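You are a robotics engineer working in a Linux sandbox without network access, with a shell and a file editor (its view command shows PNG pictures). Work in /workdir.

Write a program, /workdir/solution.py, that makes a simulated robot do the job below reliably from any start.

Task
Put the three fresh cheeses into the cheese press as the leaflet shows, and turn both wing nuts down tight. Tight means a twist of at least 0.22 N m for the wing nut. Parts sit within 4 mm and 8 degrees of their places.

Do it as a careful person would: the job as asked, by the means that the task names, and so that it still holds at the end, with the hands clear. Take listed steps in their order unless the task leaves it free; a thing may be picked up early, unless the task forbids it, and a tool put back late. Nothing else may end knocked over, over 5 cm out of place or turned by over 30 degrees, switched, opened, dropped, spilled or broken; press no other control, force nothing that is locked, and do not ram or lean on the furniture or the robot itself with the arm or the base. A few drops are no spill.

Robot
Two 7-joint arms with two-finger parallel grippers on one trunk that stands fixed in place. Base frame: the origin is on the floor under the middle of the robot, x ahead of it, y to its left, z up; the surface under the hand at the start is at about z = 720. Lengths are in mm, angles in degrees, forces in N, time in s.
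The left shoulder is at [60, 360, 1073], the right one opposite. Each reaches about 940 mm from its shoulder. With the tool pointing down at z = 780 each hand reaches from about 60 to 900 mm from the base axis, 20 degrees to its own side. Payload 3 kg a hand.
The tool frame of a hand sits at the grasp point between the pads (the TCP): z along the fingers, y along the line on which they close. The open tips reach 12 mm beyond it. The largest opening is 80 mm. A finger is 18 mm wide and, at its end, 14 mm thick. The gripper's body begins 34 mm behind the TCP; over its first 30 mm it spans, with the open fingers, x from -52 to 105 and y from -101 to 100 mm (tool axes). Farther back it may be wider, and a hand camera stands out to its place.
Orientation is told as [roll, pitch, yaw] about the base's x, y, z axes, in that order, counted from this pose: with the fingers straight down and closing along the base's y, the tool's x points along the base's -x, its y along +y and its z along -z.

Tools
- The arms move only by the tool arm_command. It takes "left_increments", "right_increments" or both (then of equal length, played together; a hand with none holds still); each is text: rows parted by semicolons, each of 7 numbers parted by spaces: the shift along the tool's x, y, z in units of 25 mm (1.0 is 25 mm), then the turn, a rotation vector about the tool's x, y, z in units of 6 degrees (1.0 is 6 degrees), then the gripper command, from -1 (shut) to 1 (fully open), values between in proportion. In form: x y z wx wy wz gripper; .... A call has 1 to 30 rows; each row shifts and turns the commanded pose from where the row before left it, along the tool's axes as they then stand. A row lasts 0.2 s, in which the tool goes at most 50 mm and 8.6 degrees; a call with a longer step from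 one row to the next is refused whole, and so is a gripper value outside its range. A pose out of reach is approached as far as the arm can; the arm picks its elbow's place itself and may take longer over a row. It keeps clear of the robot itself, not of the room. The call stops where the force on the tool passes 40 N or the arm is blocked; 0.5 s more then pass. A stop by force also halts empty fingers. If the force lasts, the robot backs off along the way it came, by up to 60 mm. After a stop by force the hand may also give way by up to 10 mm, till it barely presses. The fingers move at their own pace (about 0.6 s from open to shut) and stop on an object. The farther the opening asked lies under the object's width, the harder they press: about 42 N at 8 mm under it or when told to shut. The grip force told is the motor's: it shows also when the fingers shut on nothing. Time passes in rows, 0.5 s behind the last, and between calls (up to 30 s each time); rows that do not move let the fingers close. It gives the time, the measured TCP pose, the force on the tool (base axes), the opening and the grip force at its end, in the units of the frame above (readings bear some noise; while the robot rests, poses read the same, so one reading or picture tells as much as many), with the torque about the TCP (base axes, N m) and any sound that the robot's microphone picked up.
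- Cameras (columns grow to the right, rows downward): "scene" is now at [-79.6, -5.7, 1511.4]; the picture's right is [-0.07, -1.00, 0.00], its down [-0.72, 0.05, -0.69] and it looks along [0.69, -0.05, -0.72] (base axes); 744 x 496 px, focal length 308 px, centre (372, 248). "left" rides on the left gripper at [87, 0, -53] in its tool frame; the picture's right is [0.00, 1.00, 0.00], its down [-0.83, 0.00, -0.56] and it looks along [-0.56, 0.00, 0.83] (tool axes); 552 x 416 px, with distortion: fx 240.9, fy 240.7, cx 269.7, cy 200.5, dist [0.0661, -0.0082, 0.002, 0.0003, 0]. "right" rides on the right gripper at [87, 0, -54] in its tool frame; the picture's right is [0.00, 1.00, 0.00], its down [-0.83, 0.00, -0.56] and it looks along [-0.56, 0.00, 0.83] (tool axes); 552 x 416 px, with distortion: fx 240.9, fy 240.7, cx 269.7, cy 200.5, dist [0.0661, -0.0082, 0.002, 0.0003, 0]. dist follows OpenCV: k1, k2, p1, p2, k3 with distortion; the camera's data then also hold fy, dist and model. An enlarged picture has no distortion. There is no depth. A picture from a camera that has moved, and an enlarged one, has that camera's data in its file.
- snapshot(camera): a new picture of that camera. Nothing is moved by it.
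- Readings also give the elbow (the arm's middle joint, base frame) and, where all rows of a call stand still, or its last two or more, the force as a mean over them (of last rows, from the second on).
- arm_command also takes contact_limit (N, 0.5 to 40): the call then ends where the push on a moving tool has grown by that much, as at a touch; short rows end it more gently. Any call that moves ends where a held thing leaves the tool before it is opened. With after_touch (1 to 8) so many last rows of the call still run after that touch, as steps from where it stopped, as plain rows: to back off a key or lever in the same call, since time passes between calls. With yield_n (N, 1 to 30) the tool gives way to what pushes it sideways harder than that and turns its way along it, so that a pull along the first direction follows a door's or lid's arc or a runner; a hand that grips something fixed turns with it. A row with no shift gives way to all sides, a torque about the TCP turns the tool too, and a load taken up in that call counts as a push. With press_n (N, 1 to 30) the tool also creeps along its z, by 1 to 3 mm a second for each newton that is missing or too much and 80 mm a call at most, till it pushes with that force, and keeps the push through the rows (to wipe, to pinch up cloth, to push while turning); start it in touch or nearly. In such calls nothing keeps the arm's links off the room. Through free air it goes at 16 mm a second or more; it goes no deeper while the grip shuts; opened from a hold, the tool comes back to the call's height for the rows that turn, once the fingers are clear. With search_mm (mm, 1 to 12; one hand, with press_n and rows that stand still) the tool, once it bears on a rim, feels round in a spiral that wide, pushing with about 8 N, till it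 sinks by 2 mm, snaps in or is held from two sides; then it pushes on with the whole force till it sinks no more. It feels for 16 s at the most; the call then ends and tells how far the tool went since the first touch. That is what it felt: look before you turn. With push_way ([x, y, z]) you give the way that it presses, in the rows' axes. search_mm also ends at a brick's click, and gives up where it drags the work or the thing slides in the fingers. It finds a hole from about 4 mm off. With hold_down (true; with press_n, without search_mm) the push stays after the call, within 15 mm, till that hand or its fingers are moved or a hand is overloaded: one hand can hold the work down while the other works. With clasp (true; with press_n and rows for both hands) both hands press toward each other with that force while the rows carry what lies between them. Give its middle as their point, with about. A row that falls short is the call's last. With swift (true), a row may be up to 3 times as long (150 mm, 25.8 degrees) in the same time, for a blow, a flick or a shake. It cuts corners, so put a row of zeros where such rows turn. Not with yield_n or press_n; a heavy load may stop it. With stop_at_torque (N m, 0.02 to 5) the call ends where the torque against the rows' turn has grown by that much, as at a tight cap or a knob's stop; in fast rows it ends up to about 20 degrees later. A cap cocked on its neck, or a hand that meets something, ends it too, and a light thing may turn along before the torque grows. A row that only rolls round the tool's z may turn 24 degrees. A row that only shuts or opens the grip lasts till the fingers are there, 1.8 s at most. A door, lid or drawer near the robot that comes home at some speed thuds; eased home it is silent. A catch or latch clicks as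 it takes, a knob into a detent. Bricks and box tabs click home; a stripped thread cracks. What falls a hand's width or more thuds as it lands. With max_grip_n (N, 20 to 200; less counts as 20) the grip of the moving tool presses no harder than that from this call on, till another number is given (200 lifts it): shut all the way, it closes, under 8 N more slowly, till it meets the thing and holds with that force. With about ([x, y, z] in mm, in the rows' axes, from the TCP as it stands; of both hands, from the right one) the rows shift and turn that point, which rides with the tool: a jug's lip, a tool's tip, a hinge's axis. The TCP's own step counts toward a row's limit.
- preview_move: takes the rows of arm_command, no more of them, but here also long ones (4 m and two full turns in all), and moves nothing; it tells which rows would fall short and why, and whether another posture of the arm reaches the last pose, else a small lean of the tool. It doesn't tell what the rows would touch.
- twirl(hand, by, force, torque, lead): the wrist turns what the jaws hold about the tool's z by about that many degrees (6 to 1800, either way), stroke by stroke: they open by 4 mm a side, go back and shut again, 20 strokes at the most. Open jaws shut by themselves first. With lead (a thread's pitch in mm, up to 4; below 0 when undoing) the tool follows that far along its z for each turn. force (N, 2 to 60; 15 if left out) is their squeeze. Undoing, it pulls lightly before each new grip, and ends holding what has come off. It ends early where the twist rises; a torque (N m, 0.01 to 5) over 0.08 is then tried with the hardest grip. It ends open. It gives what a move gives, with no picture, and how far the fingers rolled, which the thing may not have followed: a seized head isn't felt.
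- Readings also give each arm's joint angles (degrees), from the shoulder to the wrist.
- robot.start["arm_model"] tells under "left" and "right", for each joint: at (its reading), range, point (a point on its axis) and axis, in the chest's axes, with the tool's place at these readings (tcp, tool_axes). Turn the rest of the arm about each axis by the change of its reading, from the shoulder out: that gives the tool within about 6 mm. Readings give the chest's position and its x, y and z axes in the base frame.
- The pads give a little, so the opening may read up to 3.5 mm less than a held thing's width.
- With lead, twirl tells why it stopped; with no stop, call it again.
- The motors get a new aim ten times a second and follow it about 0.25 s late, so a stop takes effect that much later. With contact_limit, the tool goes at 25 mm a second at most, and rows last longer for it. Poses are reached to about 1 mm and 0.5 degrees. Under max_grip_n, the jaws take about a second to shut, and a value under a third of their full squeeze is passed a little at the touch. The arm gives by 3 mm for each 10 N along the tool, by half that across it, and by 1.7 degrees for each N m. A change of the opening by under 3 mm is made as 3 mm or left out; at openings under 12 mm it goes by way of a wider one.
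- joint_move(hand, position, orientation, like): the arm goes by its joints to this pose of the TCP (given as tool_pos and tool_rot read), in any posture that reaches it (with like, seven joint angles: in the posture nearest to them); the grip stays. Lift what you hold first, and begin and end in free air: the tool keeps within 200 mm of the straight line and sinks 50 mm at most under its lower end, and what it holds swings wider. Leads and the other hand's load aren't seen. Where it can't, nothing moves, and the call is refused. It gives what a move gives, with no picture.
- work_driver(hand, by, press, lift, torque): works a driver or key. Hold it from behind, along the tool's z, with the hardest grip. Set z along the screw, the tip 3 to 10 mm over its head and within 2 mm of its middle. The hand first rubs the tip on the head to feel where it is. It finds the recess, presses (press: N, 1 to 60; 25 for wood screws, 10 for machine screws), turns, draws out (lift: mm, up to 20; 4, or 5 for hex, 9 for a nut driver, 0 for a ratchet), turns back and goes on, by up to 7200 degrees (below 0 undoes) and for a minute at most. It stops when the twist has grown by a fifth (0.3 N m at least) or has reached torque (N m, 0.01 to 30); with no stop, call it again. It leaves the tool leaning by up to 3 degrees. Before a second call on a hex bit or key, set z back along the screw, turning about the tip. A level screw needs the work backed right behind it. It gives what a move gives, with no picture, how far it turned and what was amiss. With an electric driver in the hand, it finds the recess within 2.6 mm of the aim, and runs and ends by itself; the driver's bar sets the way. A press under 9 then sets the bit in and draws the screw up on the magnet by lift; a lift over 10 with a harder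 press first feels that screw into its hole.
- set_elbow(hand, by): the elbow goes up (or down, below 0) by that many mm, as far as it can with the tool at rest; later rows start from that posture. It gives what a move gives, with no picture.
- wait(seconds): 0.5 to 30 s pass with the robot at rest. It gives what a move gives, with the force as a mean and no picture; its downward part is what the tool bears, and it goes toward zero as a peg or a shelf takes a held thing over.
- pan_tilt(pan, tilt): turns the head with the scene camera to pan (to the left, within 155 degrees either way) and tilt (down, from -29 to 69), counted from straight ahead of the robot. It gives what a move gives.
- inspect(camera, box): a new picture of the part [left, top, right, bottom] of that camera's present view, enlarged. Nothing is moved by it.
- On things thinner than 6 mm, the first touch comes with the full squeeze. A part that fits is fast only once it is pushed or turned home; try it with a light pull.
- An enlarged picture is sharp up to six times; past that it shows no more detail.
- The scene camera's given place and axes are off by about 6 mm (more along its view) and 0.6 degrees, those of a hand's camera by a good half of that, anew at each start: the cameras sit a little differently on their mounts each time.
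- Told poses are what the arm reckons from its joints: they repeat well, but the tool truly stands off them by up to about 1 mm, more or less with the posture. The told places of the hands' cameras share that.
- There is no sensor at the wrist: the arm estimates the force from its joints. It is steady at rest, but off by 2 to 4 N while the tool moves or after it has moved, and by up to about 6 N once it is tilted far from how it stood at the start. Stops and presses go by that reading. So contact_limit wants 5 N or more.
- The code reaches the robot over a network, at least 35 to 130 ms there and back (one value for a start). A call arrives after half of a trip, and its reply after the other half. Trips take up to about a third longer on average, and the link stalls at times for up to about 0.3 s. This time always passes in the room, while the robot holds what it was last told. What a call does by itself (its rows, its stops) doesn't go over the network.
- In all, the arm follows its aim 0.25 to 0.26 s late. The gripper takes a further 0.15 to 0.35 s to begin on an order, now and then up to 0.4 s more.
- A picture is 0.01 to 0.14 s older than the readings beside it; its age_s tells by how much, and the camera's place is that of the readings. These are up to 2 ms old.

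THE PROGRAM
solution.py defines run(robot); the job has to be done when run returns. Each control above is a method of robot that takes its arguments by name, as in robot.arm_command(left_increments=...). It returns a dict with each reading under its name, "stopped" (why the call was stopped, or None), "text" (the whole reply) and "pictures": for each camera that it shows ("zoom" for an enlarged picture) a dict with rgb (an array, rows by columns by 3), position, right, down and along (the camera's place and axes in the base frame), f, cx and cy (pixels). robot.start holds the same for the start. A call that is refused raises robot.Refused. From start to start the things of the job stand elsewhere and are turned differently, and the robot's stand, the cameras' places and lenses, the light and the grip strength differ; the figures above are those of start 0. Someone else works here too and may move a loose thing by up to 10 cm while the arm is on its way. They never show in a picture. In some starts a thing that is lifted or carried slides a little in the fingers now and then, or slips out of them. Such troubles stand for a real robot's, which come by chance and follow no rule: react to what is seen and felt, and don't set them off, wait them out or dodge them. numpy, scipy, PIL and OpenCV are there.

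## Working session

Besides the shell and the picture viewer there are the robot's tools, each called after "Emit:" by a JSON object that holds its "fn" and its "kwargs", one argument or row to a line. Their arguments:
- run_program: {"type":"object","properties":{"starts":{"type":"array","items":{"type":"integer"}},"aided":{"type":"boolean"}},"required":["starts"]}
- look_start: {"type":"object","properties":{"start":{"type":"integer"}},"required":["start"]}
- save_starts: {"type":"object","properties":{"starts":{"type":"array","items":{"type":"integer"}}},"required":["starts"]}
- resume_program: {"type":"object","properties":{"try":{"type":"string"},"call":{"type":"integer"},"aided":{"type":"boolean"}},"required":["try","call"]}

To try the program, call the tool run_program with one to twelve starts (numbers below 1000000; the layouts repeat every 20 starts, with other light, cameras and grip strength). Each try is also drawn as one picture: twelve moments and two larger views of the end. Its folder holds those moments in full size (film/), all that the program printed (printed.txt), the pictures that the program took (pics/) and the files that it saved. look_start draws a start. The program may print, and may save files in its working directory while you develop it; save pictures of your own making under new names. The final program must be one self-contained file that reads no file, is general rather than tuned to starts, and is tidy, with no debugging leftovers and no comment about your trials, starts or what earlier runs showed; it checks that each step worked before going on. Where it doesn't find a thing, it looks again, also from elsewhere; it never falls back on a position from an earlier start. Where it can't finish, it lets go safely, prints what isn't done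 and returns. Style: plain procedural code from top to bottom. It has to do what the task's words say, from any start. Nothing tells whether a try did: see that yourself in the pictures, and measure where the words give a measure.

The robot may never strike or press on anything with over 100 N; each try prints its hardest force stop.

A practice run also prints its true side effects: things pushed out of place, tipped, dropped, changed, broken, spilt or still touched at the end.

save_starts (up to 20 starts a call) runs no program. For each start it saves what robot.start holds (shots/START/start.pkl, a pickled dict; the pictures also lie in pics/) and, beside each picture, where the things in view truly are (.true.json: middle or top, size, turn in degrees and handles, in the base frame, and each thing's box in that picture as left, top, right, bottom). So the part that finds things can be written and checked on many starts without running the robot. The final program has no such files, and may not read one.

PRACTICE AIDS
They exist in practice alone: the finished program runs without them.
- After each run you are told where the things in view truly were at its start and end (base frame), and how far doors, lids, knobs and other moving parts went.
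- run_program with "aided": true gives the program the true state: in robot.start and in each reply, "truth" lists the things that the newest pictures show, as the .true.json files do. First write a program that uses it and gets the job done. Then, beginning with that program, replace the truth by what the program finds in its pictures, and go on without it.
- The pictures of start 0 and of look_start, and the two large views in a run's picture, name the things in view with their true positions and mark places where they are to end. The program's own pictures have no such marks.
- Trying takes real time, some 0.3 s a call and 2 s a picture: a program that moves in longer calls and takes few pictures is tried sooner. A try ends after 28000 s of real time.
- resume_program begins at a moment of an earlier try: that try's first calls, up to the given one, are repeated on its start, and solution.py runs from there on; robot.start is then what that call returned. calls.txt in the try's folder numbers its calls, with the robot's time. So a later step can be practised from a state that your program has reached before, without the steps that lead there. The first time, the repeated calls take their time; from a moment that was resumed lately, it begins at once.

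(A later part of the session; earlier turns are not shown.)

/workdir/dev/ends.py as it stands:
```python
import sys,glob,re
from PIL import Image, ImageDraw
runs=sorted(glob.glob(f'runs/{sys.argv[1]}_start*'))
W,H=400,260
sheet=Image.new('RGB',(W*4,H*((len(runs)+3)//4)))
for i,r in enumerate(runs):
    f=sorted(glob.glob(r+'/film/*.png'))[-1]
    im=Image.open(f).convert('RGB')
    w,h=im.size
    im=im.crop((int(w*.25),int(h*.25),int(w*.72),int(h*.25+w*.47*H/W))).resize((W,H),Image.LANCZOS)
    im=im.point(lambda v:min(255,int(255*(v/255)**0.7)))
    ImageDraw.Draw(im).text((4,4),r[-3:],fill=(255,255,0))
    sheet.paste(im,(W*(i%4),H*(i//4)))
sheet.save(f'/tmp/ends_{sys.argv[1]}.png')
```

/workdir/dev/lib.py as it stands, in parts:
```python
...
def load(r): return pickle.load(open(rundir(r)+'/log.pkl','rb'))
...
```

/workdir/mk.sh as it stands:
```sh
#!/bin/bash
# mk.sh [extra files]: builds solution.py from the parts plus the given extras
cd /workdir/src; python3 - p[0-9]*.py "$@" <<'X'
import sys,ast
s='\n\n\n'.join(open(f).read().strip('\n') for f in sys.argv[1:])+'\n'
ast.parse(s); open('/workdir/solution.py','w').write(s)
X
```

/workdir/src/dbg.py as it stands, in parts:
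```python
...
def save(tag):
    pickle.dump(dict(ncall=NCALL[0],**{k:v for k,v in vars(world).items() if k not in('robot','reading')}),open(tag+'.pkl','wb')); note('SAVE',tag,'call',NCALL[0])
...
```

View /tmp/ends_058.png

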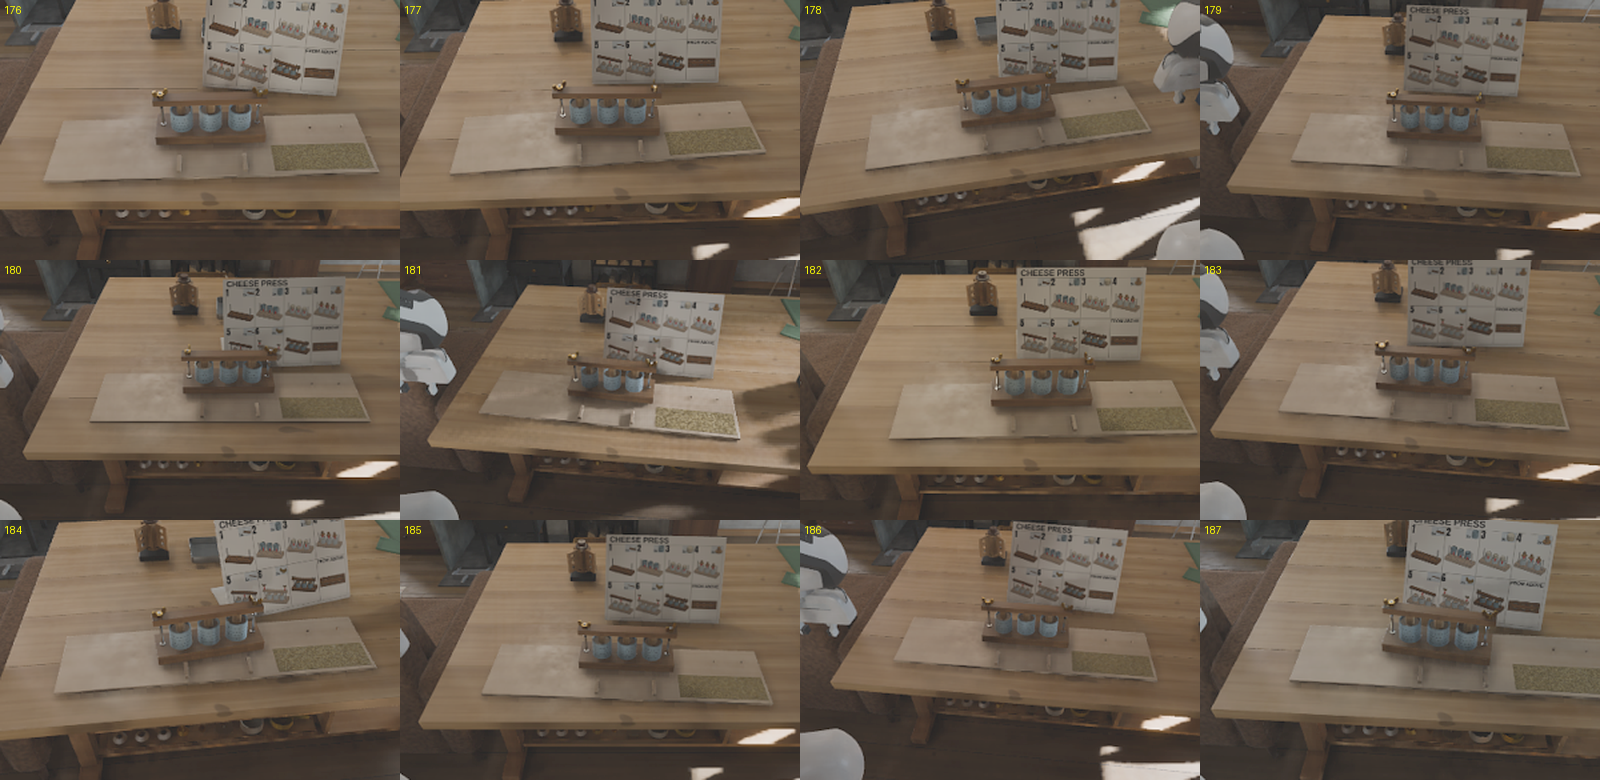

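Emit:
{"fn": "run_program", "kwargs": {
  "starts": [188,189,190,191,192,193,194,195,196,198,201,204],
  "aided": false
}}

```text
start 188: the program ran to its end; ended at 1187 s after 760 calls; force stops 0; side effects: none; picture: runs/059_start188/film.png
truly, at the start (base frame, mm): press bed middle [782.0, -21.0, 802.0], turned -89.0 degrees; cheese mould middle [858.0, 398.0, 756.0], turned -2.0 degrees; fresh cheese middle [635.0, -350.0, 752.0], turned -55.0 degrees; wooden follower middle [646.0, 185.0, 751.0], turned 118.0 degrees; cheese mould middle [863.0, 180.0, 756.0], turned 71.0 degrees; fresh cheese middle [800.0, -272.0, 750.0], turned 12.0 degrees; wooden follower middle [775.0, 279.0, 751.0], turned -89.0 degrees; cheese mould middle [683.0, 385.0, 761.0], turned -126.0 degrees; fresh cheese middle [816.0, -467.0, 745.0], turned 16.0 degrees; wooden follower middle [641.0, 268.0, 751.0], turned -59.0 degrees; press beam middle [660.0, -23.0, 751.0], turned -89.0 degrees; wing nut middle [705.0, -378.0, 741.0], turned 115.0 degrees; wing nut middle [711.0, -306.0, 741.0], turned -52.0 degrees; draining board middle [732.0, -22.0, 731.0], turned -89.0 degrees
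truly, at the end (base frame, mm): press bed middle [780.0, -21.0, 802.0], turned -89.0 degrees; cheese mould middle [780.0, 56.0, 787.0], turned 33.0 degrees; wooden follower middle [782.0, -100.0, 821.0], turned 29.0 degrees; cheese mould middle [781.0, -22.0, 787.0], turned 35.0 degrees; fresh cheese middle [780.0, 57.0, 780.0], turned 26.0 degrees; wooden follower middle [781.0, -22.0, 821.0], turned -100.0 degrees; cheese mould middle [782.0, -99.0, 787.0], turned -107.0 degrees; wooden follower middle [780.0, 56.0, 821.0], turned -148.0 degrees; press beam middle [781.0, -22.0, 851.0], turned -89.0 degrees; wing nut middle [781.0, -149.0, 871.0], turned -26.0 degrees; wing nut middle [779.0, 107.0, 870.0], turned 9.0 degrees; wrapped cheese middle [595.0, -720.0, 740.0], turned -94.0 degrees; pasta box middle [690.0, -740.0, 750.0], turned -87.0 degrees
The press is filled and both nuts are tight.

start 189: the program ran to its end; ended at 1290 s after 776 calls; force stops 0; side effects: none; picture: runs/059_start189/film.png
truly, at the start (base frame, mm): press bed middle [749.0, -53.0, 802.0], turned 86.0 degrees; cheese mould middle [709.0, 364.0, 761.0], turned -85.0 degrees; fresh cheese middle [674.0, -487.0, 745.0], turned -160.0 degrees; wooden follower middle [751.0, 258.0, 751.0], turned -18.0 degrees; cheese mould middle [581.0, 387.0, 756.0], turned -75.0 degrees; fresh cheese middle [589.0, -319.0, 745.0], turned -75.0 degrees; wooden follower middle [854.0, 177.0, 746.0], turned -87.0 degrees; cheese mould middle [622.0, 258.0, 761.0], turned -60.0 degrees; fresh cheese middle [729.0, -335.0, 751.0], turned -161.0 degrees; wooden follower middle [856.0, 348.0, 746.0], turned -162.0 degrees; press beam middle [648.0, -40.0, 751.0],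 turned -90.0 degrees; wing nut middle [773.0, -454.0, 739.0], turned 175.0 degrees; wing nut middle [825.0, -399.0, 739.0], turned -129.0 degrees; draining board middle [720.0, -40.0, 731.0], turned -90.0 degrees
truly, at the end (base frame, mm): press bed middle [747.0, -54.0, 802.0], turned 85.0 degrees; cheese mould middle [741.0, -132.0, 787.0], turned -72.0 degrees; wooden follower middle [742.0, -132.0, 821.0], turned -24.0 degrees; cheese mould middle [755.0, 24.0, 787.0], turned -179.0 degrees; wooden follower middle [748.0, -54.0, 821.0], turned -153.0 degrees; cheese mould middle [747.0, -53.0, 787.0], turned -62.0 degrees; wooden follower middle [756.0, 25.0, 821.0], turned -122.0 degrees; press beam middle [748.0, -54.0, 851.0], turned -95.0 degrees; wing nut middle [759.0, 74.0, 870.0], turned -34.0 degrees; wing nut middle [735.0, -181.0, 871.0], turned 88.0 degrees; wrapped cheese middle [595.0, -720.0, 740.0], turned -94.0 degrees; pasta box middle [690.0, -740.0, 750.0], turned -87.0 degrees
The press is filled and both nuts are tight.

start 190: the program ran to its end; ended at 1382 s after 852 calls; force stops 0; side effects: none; picture: runs/059_start190/film.png
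truly, at the start (base frame, mm): press bed middle [816.0, -108.0, 802.0], turned -92.0 degrees; cheese mould middle [779.0, 199.0, 761.0], turned 3.0 degrees; fresh cheese middle [754.0, -328.0, 752.0], turned -89.0 degrees; wooden follower middle [693.0, 201.0, 751.0], turned -7.0 degrees; cheese mould middle [910.0, 148.0, 756.0], turned 178.0 degrees; fresh cheese middle [745.0, -416.0, 752.0], turned -172.0 degrees; wooden follower middle [908.0, 294.0, 747.0], turned 21.0 degrees; cheese mould middle [721.0, 316.0, 761.0], turned 26.0 degrees; fresh cheese middle [665.0, -461.0, 752.0], turned 169.0 degrees; wooden follower middle [639.0, 122.0, 746.0], turned -4.0 degrees; press beam middle [694.0, -105.0, 751.0], turned -92.0 degrees; wing nut middle [674.0, -549.0, 729.0], turned -46.0 degrees; wing nut middle [849.0, -306.0, 739.0], turned -40.0 degrees; draining board middle [766.0, -107.0, 731.0], turned -92.0 degrees
truly, at the end (base frame, mm): press bed middle [790.0, -82.0, 802.0], turned -83.0 degrees; cheese mould middle [799.0, -160.0, 787.0], turned -41.0 degrees; fresh cheese middle [791.0, -82.0, 780.0], turned -61.0 degrees; wooden follower middle [781.0, -4.0, 821.0], turned 1.0 degrees; cheese mould middle [790.0, -82.0, 787.0], turned -141.0 degrees; wooden follower middle [790.0, -82.0, 821.0], turned 28.0 degrees; cheese mould middle [781.0, -4.0, 787.0], turned -69.0 degrees; wooden follower middle [799.0, -159.0, 821.0], turned 38.0 degrees; press beam middle [790.0, -82.0, 851.0], turned -83.0 degrees; wing nut middle [805.0, -209.0, 870.0], turned -134.0 degrees; wrapped cheese middle [645.0, -770.0, 740.0], turned -94.0 degrees
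put the middle cheese in: a cheese is not where it was
The press is filled and both nuts are tight.

start 191: the program ran to its end; ended at 1459 s after 885 calls; force stops 0; side effects: none; picture: runs/059_start191/film.png
truly, at the start (base frame, mm): press bed middle [760.0, -58.0, 802.0], turned -89.0 degrees; cheese mould middle [652.0, 150.0, 761.0], turned -89.0 degrees; fresh cheese middle [775.0, -367.0, 750.0], turned 157.0 degrees; wooden follower middle [731.0, 168.0, 751.0], turned 94.0 degrees; cheese mould middle [582.0, 243.0, 758.0], turned -42.0 degrees; fresh cheese middle [713.0, -287.0, 751.0], turned 10.0 degrees; wooden follower middle [843.0, 240.0, 746.0], turned -17.0 degrees; cheese mould middle [635.0, 378.0, 758.0], turned 99.0 degrees; fresh cheese middle [642.0, -461.0, 752.0], turned 101.0 degrees; wooden follower middle [836.0, 327.0, 747.0], turned -90.0 degrees; press beam middle [638.0, -60.0, 751.0], turned -89.0 degrees; wing nut middle [835.0, -285.0, 729.0], turned -154.0 degrees; wing nut middle [716.0, -478.0, 738.0], turned -39.0 degrees; draining board middle [710.0, -59.0, 731.0], turned -89.0 degrees
truly, at the end (base frame, mm): press bed middle [759.0, -59.0, 802.0], turned -91.0 degrees; cheese mould middle [758.0, -137.0, 787.0], turned -127.0 degrees; fresh cheese middle [759.0, 19.0, 780.0], turned 166.0 degrees; wooden follower middle [757.0, -137.0, 821.0], turned 103.0 degrees; cheese mould middle [760.0, -59.0, 787.0], turned -96.0 degrees; fresh cheese middle [759.0, -58.0, 780.0], turned 80.0 degrees; wooden follower middle [760.0, -58.0, 821.0], turned -46.0 degrees; cheese mould middle [759.0, 19.0, 787.0], turned 16.0 degrees; wooden follower middle [759.0, 19.0, 821.0], turned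 -45.0 degrees; press beam middle [759.0, -60.0, 851.0], turned -90.0 degrees; wing nut middle [761.0, 69.0, 870.0], turned 5.0 degrees; wing nut middle [758.0, -187.0, 871.0], turned -111.0 degrees; wrapped cheese middle [595.0, -720.0, 740.0], turned -94.0 degrees; pasta box middle [690.0, -740.0, 750.0], turned -87.0 degrees
put the left cheese in: a cheese is not where it was
put the middle follower in: the follower has slipped out of the left hand
start the left nut: the nut has slipped out of the right hand
start the left nut: the nut has slipped out of the right hand
start the left nut: the nut has slipped out of the right hand
The press is filled and both nuts are tight.

start 192: the program ran to its end; ended at 1233 s after 756 calls; force stops 0; side effects: none; picture: runs/059_start192/film.png
truly, at the start (base frame, mm): press bed middle [771.0, -71.0, 802.0], turned 92.0 degrees; cheese mould middle [686.0, 261.0, 761.0], turned 134.0 degrees; fresh cheese middle [633.0, -256.0, 752.0], turned -171.0 degrees; wooden follower middle [648.0, 149.0, 751.0], turned 90.0 degrees; cheese mould middle [856.0, 249.0, 756.0], turned 3.0 degrees; fresh cheese middle [625.0, -330.0, 752.0], turned 79.0 degrees; wooden follower middle [585.0, 354.0, 746.0], turned 119.0 degrees; cheese mould middle [695.0, 361.0, 761.0], turned -145.0 degrees; fresh cheese middle [782.0, -476.0, 747.0], turned 152.0 degrees; wooden follower middle [825.0, 351.0, 751.0], turned 94.0 degrees; press beam middle [648.0, -40.0, 751.0], turned -90.0 degrees; wing nut middle [611.0, -483.0, 729.0], turned -159.0 degrees; wing nut middle [714.0, -344.0, 739.0], turned -144.0 degrees; draining board middle [720.0, -40.0, 731.0], turned -90.0 degrees
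truly, at the end (base frame, mm): press bed middle [769.0, -71.0, 802.0], turned 91.0 degrees; cheese mould middle [767.0, 7.0, 787.0], turned 62.0 degrees; wooden follower middle [770.0, -148.0, 821.0], turned -44.0 degrees; cheese mould middle [770.0, -71.0, 787.0], turned -45.0 degrees; wooden follower middle [767.0, 8.0, 821.0], turned 31.0 degrees; cheese mould middle [771.0, -149.0, 787.0], turned -156.0 degrees; wooden follower middle [770.0, -71.0, 821.0], turned 55.0 degrees; press beam middle [769.0, -72.0, 851.0], turned -88.0 degrees; wing nut middle [772.0, -199.0, 871.0], turned 130.0 degrees; wing nut middle [766.0, 57.0, 870.0], turned -88.0 degrees; wrapped cheese middle [595.0, -720.0, 740.0], turned -94.0 degrees; pasta box middle [690.0, -740.0, 750.0], turned -87.0 degrees
put the middle mould in: a mould is not where it was
The press is filled and both nuts are tight.

start 193: the program ran to its end; ended at 1322 s after 823 calls; force stops 0; side effects: none; picture: runs/059_start193/film.png
truly, at the start (base frame, mm): press bed middle [775.0, 56.0, 802.0], turned -90.0 degrees; cheese mould middle [672.0, 266.0, 761.0], turned -90.0 degrees; fresh cheese middle [674.0, -161.0, 752.0], turned 175.0 degrees; wooden follower middle [593.0, 474.0, 746.0], turned -63.0 degrees; cheese mould middle [672.0, 356.0, 761.0], turned -90.0 degrees; fresh cheese middle [696.0, -314.0, 752.0], turned -8.0 degrees; wooden follower middle [856.0, 493.0, 746.0], turned -28.0 degrees; cheese mould middle [726.0, 454.0, 761.0], turned 71.0 degrees; fresh cheese middle [815.0, -235.0, 750.0], turned 173.0 degrees; wooden follower middle [836.0, 411.0, 751.0], turned 87.0 degrees; press beam middle [653.0, 57.0, 751.0], turned -90.0 degrees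; wing nut middle [812.0, -354.0, 739.0], turned 161.0 degrees; wing nut middle [589.0, -243.0, 729.0], turned -171.0 degrees; draining board middle [725.0, 56.0, 731.0], turned -90.0 degrees
truly, at the end (base frame, mm): press bed middle [774.0, 55.0, 802.0], turned -91.0 degrees; cheese mould middle [775.0, 134.0, 787.0], turned -163.0 degrees; wooden follower middle [774.0, -23.0, 821.0], turned -2.0 degrees; cheese mould middle [774.0, 55.0, 787.0], turned -94.0 degrees; wooden follower middle [775.0, 55.0, 821.0], turned -96.0 degrees; cheese mould middle [773.0, -23.0, 787.0], turned 94.0 degrees; wooden follower middle [776.0, 134.0, 821.0], turned 131.0 degrees; press beam middle [774.0, 56.0, 851.0], turned -91.0 degrees; wing nut middle [772.0, -73.0, 871.0], turned -60.0 degrees; wing nut middle [776.0, 183.0, 871.0], turned -166.0 degrees; wrapped cheese middle [595.0, -620.0, 740.0], turned -94.0 degrees; pasta box middle [690.0, -640.0, 750.0], turned -87.0 degrees
put the middle cheese in: the cheese does not go down to its seat
put the middle follower in: the follower has slipped out of the left hand
put the middle follower in: the follower has slipped out of the left hand
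The press is filled and both nuts are tight.

start 194: the program ran to its end; ended at 1343 s after 851 calls; force stops 0; side effects: none; picture: runs/059_start194/film.png
truly, at the start (base frame, mm): press bed middle [775.0, -70.0, 802.0], turned -88.0 degrees; cheese mould middle [760.0, 149.0, 761.0], turned -32.0 degrees; fresh cheese middle [739.0, -280.0, 751.0], turned 176.0 degrees; wooden follower middle [580.0, 129.0, 746.0], turned 3.0 degrees; cheese mould middle [638.0, 224.0, 761.0], turned -122.0 degrees; fresh cheese middle [612.0, -360.0, 747.0], turned 13.0 degrees; wooden follower middle [851.0, 264.0, 746.0], turned 71.0 degrees; cheese mould middle [622.0, 328.0, 761.0], turned -94.0 degrees; fresh cheese middle [777.0, -515.0, 745.0], turned -70.0 degrees; wooden follower middle [760.0, 339.0, 751.0], turned -177.0 degrees; press beam middle [653.0, -75.0, 751.0], turned -88.0 degrees; wing nut middle [813.0, -383.0, 739.0], turned 39.0 degrees; wing nut middle [628.0, -414.0, 736.0], turned -158.0 degrees; draining board middle [725.0, -72.0, 731.0], turned -88.0 degrees
truly, at the end (base frame, mm): press bed middle [773.0, -72.0, 802.0], turned -89.0 degrees; cheese mould middle [774.0, -71.0, 787.0], turned -39.0 degrees; fresh cheese middle [772.0, 5.0, 780.0], turned 176.0 degrees; wooden follower middle [775.0, -151.0, 821.0], turned -26.0 degrees; cheese mould middle [775.0, -150.0, 787.0], turned 148.0 degrees; wooden follower middle [774.0, -72.0, 821.0], turned 27.0 degrees; cheese mould middle [772.0, 6.0, 787.0], turned 175.0 degrees; wooden follower middle [771.0, 5.0, 821.0], turned 59.0 degrees; press beam middle [774.0, -72.0, 851.0], turned -89.0 degrees; wing nut middle [771.0, 56.0, 871.0], turned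 125.0 degrees; wing nut middle [776.0, -200.0, 871.0], turned -82.0 degrees; wrapped cheese middle [595.0, -770.0, 740.0], turned -94.0 degrees
clear the beam away: the beam has slipped out of the left hand
put the left follower in: the follower has slipped out of the left hand
The press is filled and both nuts are tight.

start 195: the program ran to its end; ended at 1500 s after 909 calls; force stops 0; side effects: none; picture: runs/059_start195/film.png
truly, at the start (base frame, mm): press bed middle [778.0, 6.0, 802.0], turned -90.0 degrees; cheese mould middle [637.0, 212.0, 761.0], turned -66.0 degrees; fresh cheese middle [581.0, -208.0, 746.0], turned -84.0 degrees; wooden follower middle [778.0, 221.0, 751.0], turned -90.0 degrees; cheese mould middle [671.0, 329.0, 761.0], turned -145.0 degrees; fresh cheese middle [643.0, -290.0, 752.0], turned -156.0 degrees; wooden follower middle [818.0, 301.0, 751.0], turned -108.0 degrees; cheese mould middle [644.0, 457.0, 756.0], turned -116.0 degrees; fresh cheese middle [624.0, -407.0, 752.0], turned -50.0 degrees; wooden follower middle [779.0, 417.0, 751.0], turned -157.0 degrees; press beam middle [656.0, 6.0, 751.0], turned -90.0 degrees; wing nut middle [731.0, -373.0, 739.0], turned -126.0 degrees; wing nut middle [832.0, -202.0, 739.0], turned -53.0 degrees; draining board middle [728.0, 6.0, 731.0], turned -90.0 degrees
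truly, at the end (base frame, mm): press bed middle [778.0, 6.0, 802.0], turned -91.0 degrees; cheese mould middle [778.0, -71.0, 787.0], turned -37.0 degrees; wooden follower middle [779.0, 84.0, 821.0], turned -106.0 degrees; cheese mould middle [778.0, 6.0, 787.0], turned -140.0 degrees; wooden follower middle [779.0, 6.0, 821.0], turned -153.0 degrees; cheese mould middle [779.0, 84.0, 787.0], turned 146.0 degrees; wooden follower middle [778.0, -71.0, 821.0], turned -157.0 degrees; press beam middle [778.0, 7.0, 851.0], turned -90.0 degrees; wing nut middle [776.0, -122.0, 870.0], turned -165.0 degrees; wing nut middle [780.0, 134.0, 871.0], turned -65.0 degrees; wrapped cheese middle [595.0, -670.0, 740.0], turned -94.0 degrees; pasta box middle [690.0, -690.0, 750.0], turned -87.0 degrees
put the middle cheese in: the cheese has slipped out of the left hand
put the beam on: the beam has slipped out of the left hand
start the right nut: the nut has slipped out of the right hand
The press is filled and both nuts are tight.

start 196: the program ran to its end; ended at 1212 s after 748 calls; force stops 0; side effects: none; picture: runs/059_start196/film.png
truly, at the start (base frame, mm): press bed middle [741.0, 10.0, 802.0], turned -88.0 degrees; cheese mould middle [596.0, 211.0, 761.0], turned 100.0 degrees; fresh cheese middle [752.0, -230.0, 750.0], turned -54.0 degrees; wooden follower middle [810.0, 427.0, 746.0], turned 39.0 degrees; cheese mould middle [821.0, 216.0, 756.0], turned 82.0 degrees; fresh cheese middle [770.0, -438.0, 745.0], turned -141.0 degrees; wooden follower middle [706.0, 377.0, 751.0], turned -158.0 degrees; cheese mould middle [595.0, 371.0, 761.0], turned 151.0 degrees; fresh cheese middle [657.0, -307.0, 752.0], turned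 -133.0 degrees; wooden follower middle [692.0, 223.0, 751.0], turned -72.0 degrees; press beam middle [619.0, 6.0, 751.0], turned -88.0 degrees; wing nut middle [665.0, -445.0, 729.0], turned -10.0 degrees; wing nut middle [821.0, -297.0, 729.0], turned -104.0 degrees; draining board middle [691.0, 8.0, 731.0], turned -88.0 degrees
truly, at the end (base frame, mm): press bed middle [740.0, 9.0, 802.0], turned -89.0 degrees; cheese mould middle [740.0, -68.0, 787.0], turned 116.0 degrees; wooden follower middle [741.0, 9.0, 821.0], turned -6.0 degrees; cheese mould middle [741.0, 10.0, 787.0], turned 35.0 degrees; wooden follower middle [738.0, 86.0, 821.0], turned 177.0 degrees; cheese mould middle [738.0, 87.0, 787.0], turned 56.0 degrees; wooden follower middle [741.0, -68.0, 821.0], turned -55.0 degrees; press beam middle [740.0, 9.0, 851.0], turned -90.0 degrees; wing nut middle [741.0, -119.0, 871.0], turned 71.0 degrees; wing nut middle [738.0, 137.0, 871.0], turned -79.0 degrees; wrapped cheese middle [595.0, -670.0, 740.0], turned -94.0 degrees; pasta box middle [690.0, -690.0, 750.0], turned -87.0 degrees
The press is filled and both nuts are tight.

start 198: the program ran to its end; ended at 1491 s after 968 calls; force stops 0; side effects: none; picture: runs/059_start198/film.png
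truly, at the start (base frame, mm): press bed middle [758.0, -147.0, 802.0], turned -90.0 degrees; cheese mould middle [844.0, 123.0, 756.0], turned 6.0 degrees; fresh cheese middle [701.0, -349.0, 752.0], turned 139.0 degrees; wooden follower middle [738.0, 47.0, 751.0], turned -113.0 degrees; cheese mould middle [655.0, 153.0, 761.0], turned -90.0 degrees; fresh cheese middle [568.0, -486.0, 743.0], turned -140.0 degrees; wooden follower middle [634.0, 58.0, 751.0], turned 119.0 degrees; cheese mould middle [575.0, 273.0, 756.0], turned -135.0 degrees; fresh cheese middle [734.0, -440.0, 750.0], turned -49.0 degrees; wooden follower middle [834.0, 303.0, 741.0], turned -179.0 degrees; press beam middle [636.0, -146.0, 751.0], turned -90.0 degrees; wing nut middle [678.0, -597.0, 729.0], turned 14.0 degrees; wing nut middle [828.0, -497.0, 729.0], turned 2.0 degrees; draining board middle [708.0, -147.0, 731.0], turned -90.0 degrees
truly, at the end (base frame, mm): press bed middle [756.0, -145.0, 802.0], turned -90.0 degrees; cheese mould middle [757.0, -67.0, 787.0], turned -101.0 degrees; wooden follower middle [757.0, -222.0, 821.0], turned -125.0 degrees; cheese mould middle [756.0, -223.0, 787.0], turned -119.0 degrees; wooden follower middle [758.0, -144.0, 821.0], turned 139.0 degrees; cheese mould middle [757.0, -144.0, 787.0], turned 160.0 degrees; wooden follower middle [757.0, -68.0, 821.0], turned -145.0 degrees; press beam middle [757.0, -144.0, 851.0], turned -90.0 degrees; wing nut middle [756.0, -17.0, 871.0], turned -35.0 degrees; wing nut middle [756.0, -273.0, 871.0], turned -84.0 degrees
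put the left mould in: the right hand does not get to its place
put the left mould in: the mould has slipped out of the right hand
put the left mould in: the mould has slipped out of the left hand
put the left mould in: the mould does not go down to its seat
put the right follower in: a follower is not where it was
The press is filled and both nuts are tight.

start 201: the program ran to its end; ended at 1296 s after 798 calls; force stops 0; side effects: none; picture: runs/059_start201/film.png
truly, at the start (base frame, mm): press bed middle [779.0, 91.0, 802.0], turned -92.0 degrees; cheese mould middle [649.0, 306.0, 761.0], turned -76.0 degrees; fresh cheese middle [631.0, -122.0, 752.0], turned 80.0 degrees; wooden follower middle [743.0, 356.0, 751.0], turned -35.0 degrees; cheese mould middle [605.0, 476.0, 756.0], turned 87.0 degrees; fresh cheese middle [663.0, -193.0, 752.0], turned -92.0 degrees; wooden follower middle [838.0, 381.0, 751.0], turned 0.0 degrees; cheese mould middle [750.0, 481.0, 761.0], turned -75.0 degrees; fresh cheese middle [583.0, -246.0, 745.0], turned 116.0 degrees; wooden follower middle [657.0, 389.0, 751.0], turned 79.0 degrees; press beam middle [657.0, 95.0, 751.0], turned -92.0 degrees; wing nut middle [843.0, -176.0, 729.0], turned 83.0 degrees; wing nut middle [796.0, -307.0, 739.0], turned 77.0 degrees; draining board middle [729.0, 93.0, 731.0], turned -92.0 degrees; cheese press leaflet middle [997.0, -75.0, 853.0], turned -92.0 degrees
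truly, at the end (base frame, mm): press bed middle [777.0, 90.0, 802.0], turned -93.0 degrees; cheese mould middle [774.0, 12.0, 787.0], turned -79.0 degrees; fresh cheese middle [775.0, 12.0, 780.0], turned 122.0 degrees; wooden follower middle [782.0, 168.0, 821.0], turned -57.0 degrees; cheese mould middle [781.0, 167.0, 787.0], turned -17.0 degrees; fresh cheese middle [778.0, 88.0, 780.0], turned -85.0 degrees; wooden follower middle [778.0, 89.0, 821.0], turned -48.0 degrees; cheese mould middle [778.0, 89.0, 787.0], turned -92.0 degrees; wooden follower middle [775.0, 12.0, 821.0], turned 76.0 degrees; press beam middle [778.0, 90.0, 851.0], turned -93.0 degrees; wing nut middle [770.0, -38.0, 871.0], turned -44.0 degrees; wing nut middle [784.0, 218.0, 871.0], turned -73.0 degrees; wrapped cheese middle [595.0, -620.0, 740.0], turned -94.0 degrees; pasta box middle [690.0, -640.0, 750.0], turned -87.0 degrees
The press is filled and both nuts are tight.

start 204: the program ran to its end; ended at 1515 s after 892 calls; force stops 1, the hardest at 40 N; side effects: none; picture: runs/059_start204/film.png
truly, at the start (base frame, mm): press bed middle [820.0, -90.0, 802.0], turned -90.0 degrees; cheese mould middle [699.0, 136.0, 761.0], turned -179.0 degrees; fresh cheese middle [700.0, -286.0, 752.0], turned 36.0 degrees; wooden follower middle [638.0, 38.0, 746.0], turned -2.0 degrees; cheese mould middle [795.0, 159.0, 761.0], turned 125.0 degrees; fresh cheese middle [798.0, -530.0, 746.0], turned -32.0 degrees; wooden follower middle [901.0, 153.0, 747.0], turned -51.0 degrees; cheese mould middle [745.0, 359.0, 756.0], turned 12.0 degrees; fresh cheese middle [712.0, -369.0, 752.0], turned 22.0 degrees; wooden follower middle [832.0, 345.0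, 748.0], turned 34.0 degrees; press beam middle [698.0, -90.0, 751.0], turned -90.0 degrees; wing nut middle [636.0, -504.0, 729.0], turned 95.0 degrees; wing nut middle [783.0, -363.0, 739.0], turned 16.0 degrees; draining board middle [770.0, -90.0, 731.0], turned -90.0 degrees
truly, at the end (base frame, mm): press bed middle [792.0, -73.0, 802.0], turned -83.0 degrees; cheese mould middle [800.0, -150.0, 787.0], turned 143.0 degrees; wooden follower middle [801.0, -150.0, 821.0], turned 52.0 degrees; cheese mould middle [793.0, -72.0, 787.0], turned 139.0 degrees; wooden follower middle [792.0, -72.0, 821.0], turned -43.0 degrees; cheese mould middle [783.0, 4.0, 787.0], turned -70.0 degrees; wooden follower middle [783.0, 4.0, 821.0], turned -47.0 degrees; press beam middle [792.0, -74.0, 851.0], turned -83.0 degrees; wing nut middle [777.0, 54.0, 870.0], turned 90.0 degrees; wrapped cheese middle [645.0, -770.0, 740.0], turned -94.0 degrees
clear the beam away: the beam has slipped out of the left hand
put the right cheese in: the cheese has slipped out of the right hand
put the right cheese in: the cheese has slipped out of the right hand
put the left cheese in: the cheese has slipped out of the right hand
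start the right nut: a nut is not where it was
The press is filled and both nuts are tight.
```

```bash
cd /workdir && python3 dev/ends.py 059; for s in 190 204; do ls runs/059_start$s/pics | tail -6; done; cat runs/059_start204/printed.txt | head -20; grep -v "arm_command$\|inspect$\|preview_move$\|wait$\|joint_move$" runs/059_start204/calls.txt | head -20;  grep -v "arm_command$\|inspect$\|preview_move$\|wait$\|joint_move$" runs/059_start198/calls.txt | head
```

```text
879_zoom.json
879_zoom.png
893_zoom.json
893_zoom.png
902_zoom.json
902_zoom.png
920_zoom.json
920_zoom.png
935_zoom.json
935_zoom.png
944_zoom.json
944_zoom.png
clear the beam away: the beam has slipped out of the left hand
put the right cheese in: the cheese has slipped out of the right hand
put the right cheese in: the cheese has slipped out of the right hand
put the left cheese in: the cheese has slipped out of the right hand
start the right nut: a nut is not where it was
The press is filled and both nuts are tight.
1 0.1 s snapshot
2 0.3 s snapshot
3 0.4 s snapshot
1 0.1 s snapshot
2 0.1 s snapshot
3 0.2 s snapshot
```

View /tmp/ends_059.png

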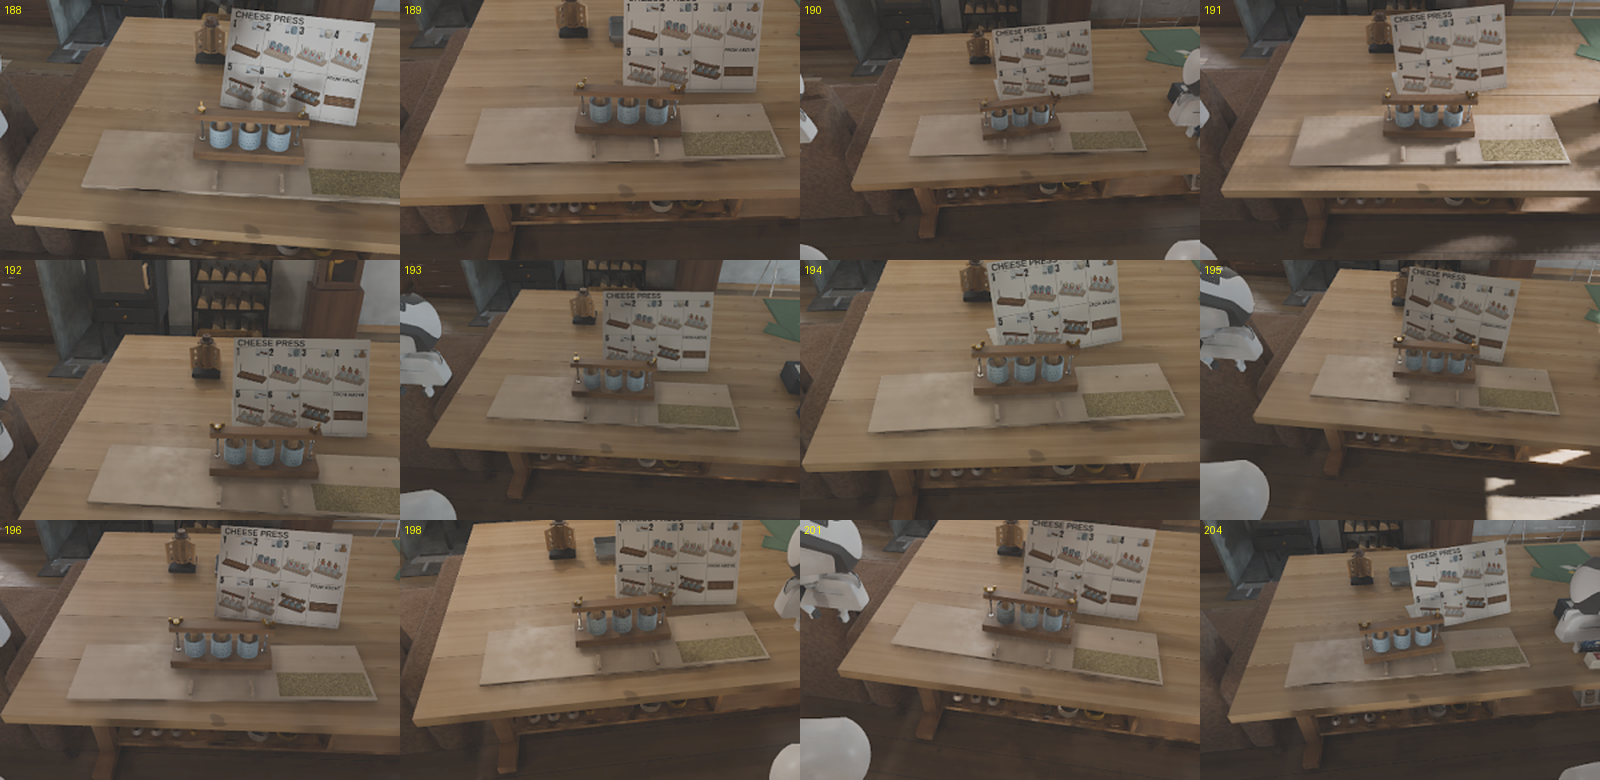

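```bash
cd /workdir && python3 - <<'X'
import glob,json
from PIL import Image, ImageDraw
sheet=Image.new('RGB',(1600,600))
for j,s in enumerate((190,204)):
    fs=sorted(glob.glob(f'runs/059_start{s}/pics/*_zoom.png'),key=lambda f:int(f.split('/')[-1].split('_')[0]))[-3:]
    for i,f in enumerate(fs):
        d=json.load(open(f.replace('.png','.json')))
        im=Image.open(f).convert('RGB').resize((400,300)).point(lambda v:min(255,int(255*(v/255)**0.7)))
        ImageDraw.Draw(im).text((4,4),f"{s} {f.split('/')[-1]} cam {[round(x) for x in d['position']]}",fill=(255,255,0))
        sheet.paste(im,(400*i,300*j))
    im=Image.open(sorted(glob.glob(f'runs/059_start{s}/film/*.png'))[-1]).convert('RGB')
    w,h=im.size
    cx,cy={190:(.25+.47*222/400,0),204:(.25+.47*203/400,0)}[s][0]*w,h*.25+w*.47*115/400
    sheet.paste(im.crop((int(cx-56),int(cy-42),int(cx+56),int(cy+42))).resize((400,300),Image.BICUBIC).point(lambda v:min(255,int(255*(v/255)**0.6))),(1200,300*j))
sheet.save('/tmp/nuts.png')
X
```

```text
(no output)
```

View /tmp/nuts.png

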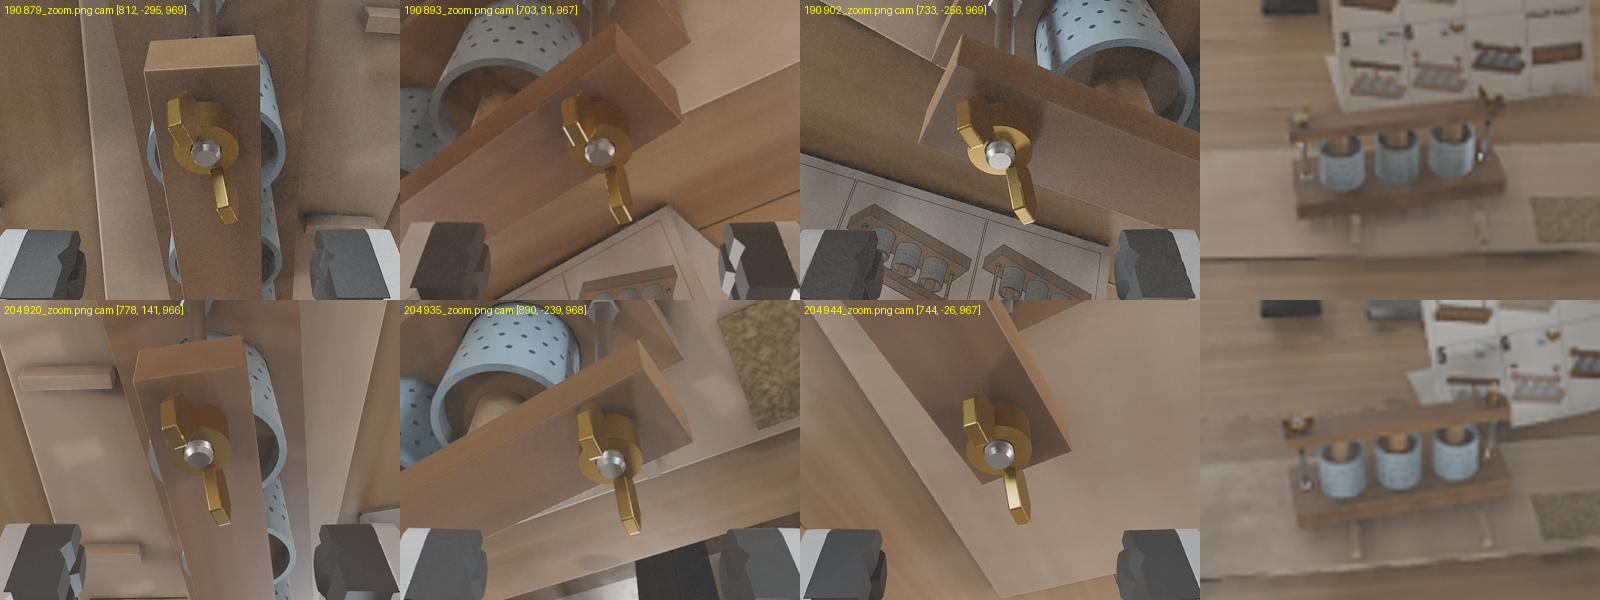

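```bash
cd /workdir && cmp solution.py bak/solution_058.py && cat src/dbg.py src/e_m.py | head -150; cat dev/sum.py | head -40; ./mk.sh dbg.py e_m.py
```

```text
# ================= development aids
import pickle, time, os
np.set_printoptions(precision=2, suppress=True, linewidth=200)
LOG = []
_T0 = time.process_time()
np.set_printoptions(legacy='1.25')
def note(*a):
    with open('notes.txt', 'a') as f:
        f.write('%6.1f ' % getattr(world, 'reading', {}).get('t', 0) + ' '.join(str(x) for x in a) + '\n')
def fmt(T):
    return '%s ax %s yaw %.1f' % (T[:3, 3].round(1), T[:3, 2].round(3), heading(T[:3, 0]))
def show(h, tag=''):
    r = world.reading
    note(tag, h, r[h+'_tool_pos'], r[h+'_tool_rot'], 'F', r[h+'_wrist_force'], 'M', r[h+'_moment'], 'w', r[h+'_gripper_width'], r[h+'_finger_force'], 'q', np.round(r[h+'_joint angles']))
_command = command
NCALL = [0]
def command(name, **a):
    q0={h:world.reading.get(h+'_joint angles') for h in HANDS}; t0=world.reading.get('t',0)
    r = _command(name, **a)
    NCALL[0] += 1
    if r.get('stopped'): note('  STOP', name, r['stopped'][:110])
    if name=='joint_move': note('  joint_move',a['hand'],np.round(q0[a['hand']]),'->',np.round(r[a['hand']+'_joint angles']),r[a['hand']+'_tool_pos'],'%.1fs'%(r['t']-t0))
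    if name=='arm_command':
        for h in HANDS:
            q=r[h+'_joint angles']
            if h+'_increments' in a and (abs(q[0])>90 or abs(q[2])>70): note('  POSTURE',h,np.round(q),r[h+'_tool_pos'])
        if 'out of reach' in r['text']: note('  SHORT',[l for l in r['text'].split('\n') if 'out of reach' in l][0][:200])
    if 'truth' in r and r.get('pictures'): world.truth = r['truth']
    return r
_make_view = make_view
def make_view(picture, pose):
    v = _make_view(picture, pose); v.raw = {k: picture[k] for k in ('f', 'cx', 'cy')}; return v
_picture_of = picture_of
def picture_of(camera, point, radius):
    v = _picture_of(camera, point, radius)
    v.index = len(LOG)
    LOG.append(dict(v.raw, png=cv2.imencode('.png', v.rgb)[1], pose=v.pose, hands=v.hands, camera=camera, point=np.array(point), radius=radius,
                    truth=getattr(world, 'truth', None), t=world.reading['t'], things=[(t.kind, t.pose.copy(), t.placed, t.hand) for t in world.things], mount=world.mount[camera]))
    return v
def dump():
    pickle.dump(LOG, open('log.pkl', 'wb'))
    note('cpu', round(time.process_time() - _T0), 'calls', NCALL[0], 'pics', len(LOG))
def true_of(name):
    return [t for t in getattr(world, 'truth', []) if name in t['name']]
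NAME={'bed':'bed','beam':'beam','board':'draining','leaflet':'leaflet','mould':'mould','cheese':'fresh','follower':'follower','nut':'nut'}
def terr(kind,pose):
    c=middle(kind,pose); ts=true_of(NAME[kind])
    if not ts: return ''
    t=min(ts,key=lambda t:norm(c[:2]-t['centre'][:2])); return 'ERR %s tilt %.1f/%s'%((c-t['centre']).round(1),lean(pose),t.get('tilt'))
def traced(name, fn):
    f=globals()[name]
    def g(*a,**k):
        pre=fn[0](*a,**k) if isinstance(fn,tuple) else None
        r=f(*a,**k)
        note(name, fn[1](pre,r,*a,**k) if isinstance(fn,tuple) else fn(r,*a,**k))
        return r
    globals()[name]=g
LAST=[0.]
def _keep(name):
    f=globals()[name]
    def g(*a,**k):
        r=f(*a,**k); LAST[0]=r[1]; return r
    globals()[name]=g
_keep('best'); _keep('refine')
def dd(a,b):
    c=inv(a)@b; return '%s %s'%((b-a)[:3,3].round(1),turn_of(b@inv(a)).round(1))
traced('examine',(lambda t,v:t.pose.copy(),lambda p,r,t,v:'%s #%d %.2f d %s %s'%(t.kind,v[0].index,LAST[0],dd(p,t.pose),terr(t.kind,t.pose))))
traced('fit_load',(lambda h,v:load_of(h).pose.copy(),lambda p,r,h,v:'#%d %.2f d %s %s'%(v[0].index,r,dd(p,load_of(h).pose),terr(load_of(h).kind,load_of(h).pose))))
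traced('fit_base',(lambda t,v:t.pose.copy(),lambda p,r,t,v:'%s %.2f d %s %s'%(t.kind,LAST[0],dd(p,t.pose),terr(t.kind,t.pose))))
traced('choose',lambda r,t,p:'%s->%s none cpu %.0f'%(t and t[0].kind,p and (p[0].base.kind,round(lean(p[0].offset))),time.process_time()-_T0) if r is None else '->%s %s %s at %s lean %.0f hold %s %.0f w %s %s cpu %.0f'%((p[0].base.kind,round(lean(p[0].offset))),r[0],r[1].kind,r[1].pose[:3,3].round(),lean(r[1].pose),r[2][:3,3].round(),180-lean(r[2]),r[3],att(r[0],r[1].pose@r[2]),time.process_time()-_T0))
traced('grip',lambda r,h,t,w:'%.1f %.1f'%(opening(h),world.reading[h+'_finger_force']))
traced('line_up',lambda r,h,p,o:att(h,r))
traced('sits_right',lambda r,h,t:'%s %s'%(r,terr(t.kind,t.pose)))
def save(tag):
    pickle.dump(dict(ncall=NCALL[0],**{k:v for k,v in vars(world).items() if k not in('robot','reading')}),open(tag+'.pkl','wb')); note('SAVE',tag,'call',NCALL[0])
def restore(robot,path):
    d=pickle.load(open(path,'rb')); NCALL[0]=d.pop('ncall'); vars(world).update(d); world.robot=robot; world.reading=robot.start
    for l in world.lens.values():
        if 'size' not in l: l['size']=np.array(l['rgb'].shape[1::-1]); l['rgb']=None
    if 'left_tool_pos' not in robot.start: command('wait',seconds=.5)
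def att(h,p):
    s,y,r=attitude(h,p); return 'sw %.0f,%.0f roll %.0f'%(s[0],s[1],r)
traced('fit_rods',(lambda v,s:the('bed').pose.copy(),lambda p,r,v,s:'%.2f d %s'%(r,dd(p,the('bed').pose))))
traced('catch_thread',lambda r,h,p:'%s h %.1f'%(r,over_seat(load_of(h))))
def brief(h):
    r=world.reading; return '%s F %s w %s'%(r[h+'_tool_pos'],r[h+'_wrist_force'],r[h+'_gripper_width'])
traced('stroke',lambda r,h,n,m,s,**k:'%s %.0f %s h %.1f %s'%(h,r[0],r[1],over_seat(n),brief(h)))
traced('see_on_rod',(lambda h,n:n.pose.copy(),lambda p,r,h,n:'%.2f d %s h %.1f %s'%(LAST[0],dd(p,n.pose),over_seat(n),terr('nut',n.pose))))
traced('find_bed_again',(lambda:the('bed').pose.copy(),lambda p,r:'d %s %s beyond %.0f'%(dd(p,the('bed').pose),terr('bed',the('bed').pose),beyond_reach(the('bed').pose))))
traced('find_press',lambda r:'%s beam %s beyond %.0f'%(terr('bed',the('bed').pose),terr('beam',the('beam').pose),beyond_reach(the('bed').pose)))
traced('reach_for',lambda r,h,t,p:'%s F %s'%((tool(h)-p)[:3,3].round(1),world.reading[h+'_wrist_force']))
traced('feel_for_edge',(lambda h,q:the('board').pose.copy(),lambda p,r,h,q:'d %s now %s true %s'%((the('board').pose-p)[:2,3].round(1),the('board').pose[:2,3].round(1),[t['centre'][:2] for t in true_of('draining')])))
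traced('survey',lambda r:'missing %s'%missing())
traced('find_again',lambda r,k,p:'%s missing %s'%(k,missing()))
traced('find_on_press',lambda r,k,p:'%s %s'%(k,[terr(k,t.pose) for t in things_of(k)[-1:]]))
traced('find_beam',lambda r,p:'%.2f %s'%(LAST[0],terr('beam',the('beam').pose)))
_follow=follow
def follow(hand,path,**k):
    n=len(path); a=tool(hand)[:3,3]; r=_follow(hand,path,**k)
    if r and 'left the tool' in r: note('  SLIP',hand,load_of(hand) and load_of(hand).kind,'rows',n,'from',a.round(),'at',tool(hand)[:3,3].round(),'to',path[-1][:3,3].round(),'F',world.reading[hand+'_finger_force'],world.reading['text'][-150:].replace('\n',' ') if 'thud' in world.reading['text'] else '')
    e=world.reading[hand+'_elbow']
    if e[2]<950: note('  LOW ELBOW',hand,e,tool(hand)[:3,3].round())
    return r
_print=print
def print(*a): note('PRINT',*a); _print(*a)
def staged(name):
    f=globals()[name]
    def g(*a):
        tag='%s_%s_%d'%(name,'_'.join(str(x) for x in a),NCALL[0]); save(tag); note('real %.0f'%(time.time()-_W0))
        return f(*a)
    globals()[name]=g
_W0=time.time()
for _n in ('put_in','start_nut','tighten','recover','draw_bed_near','clear_beam_away'): staged(_n)
_run=run
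def run(robot):
    try: _run(robot)
    finally: dump(); note('real %.0f'%(time.time()-_W0))
import sys,glob,re
for d in sorted(glob.glob('/workdir/runs/%s*'%sys.argv[1]),key=lambda d:int(d.split('start')[-1])):
    try: L=open(d+'/notes.txt').read().split('\n')
    except: continue
    print('==',d.split('/')[-1],L[-3][:60],L[-2][7:])
    low=0
    for l in L:
        if 'LOW ELBOW' in l or 'POSTURE' in l:
            low+=1
            if low<3: print(l[:150])
            continue
        bad=False
        m=re.search(r'ERR \[([^\]]*)\]',l)
        if m:
            e=[float(x) for x in m.group(1).split()]
            if 'bed' in l or 'find_press' in l: e[2]+=56
            if max(abs(x) for x in e)>4: bad=True
        m=re.match(r'\s*[\d.]+ (examine \w+ #\d+|fit_load #\d+|fit_base \w+|fit_rods|see_on_rod) ([\d.]+)',l)
        if m and float(m.group(2))<0.5: bad=True
        if bad or 'SHORT' in l or 'find_on' in l or 'PRINT' in l or 'SLIP' in l or 'False ERR' in l or 'catch_thread False' in l or 'find_beam' in l or 'find_again' in l or ('STOP' in l and not re.search('as much as was asked|torque grew|left the tool',l)) or "missing ['" in l: print(l[:190])
```

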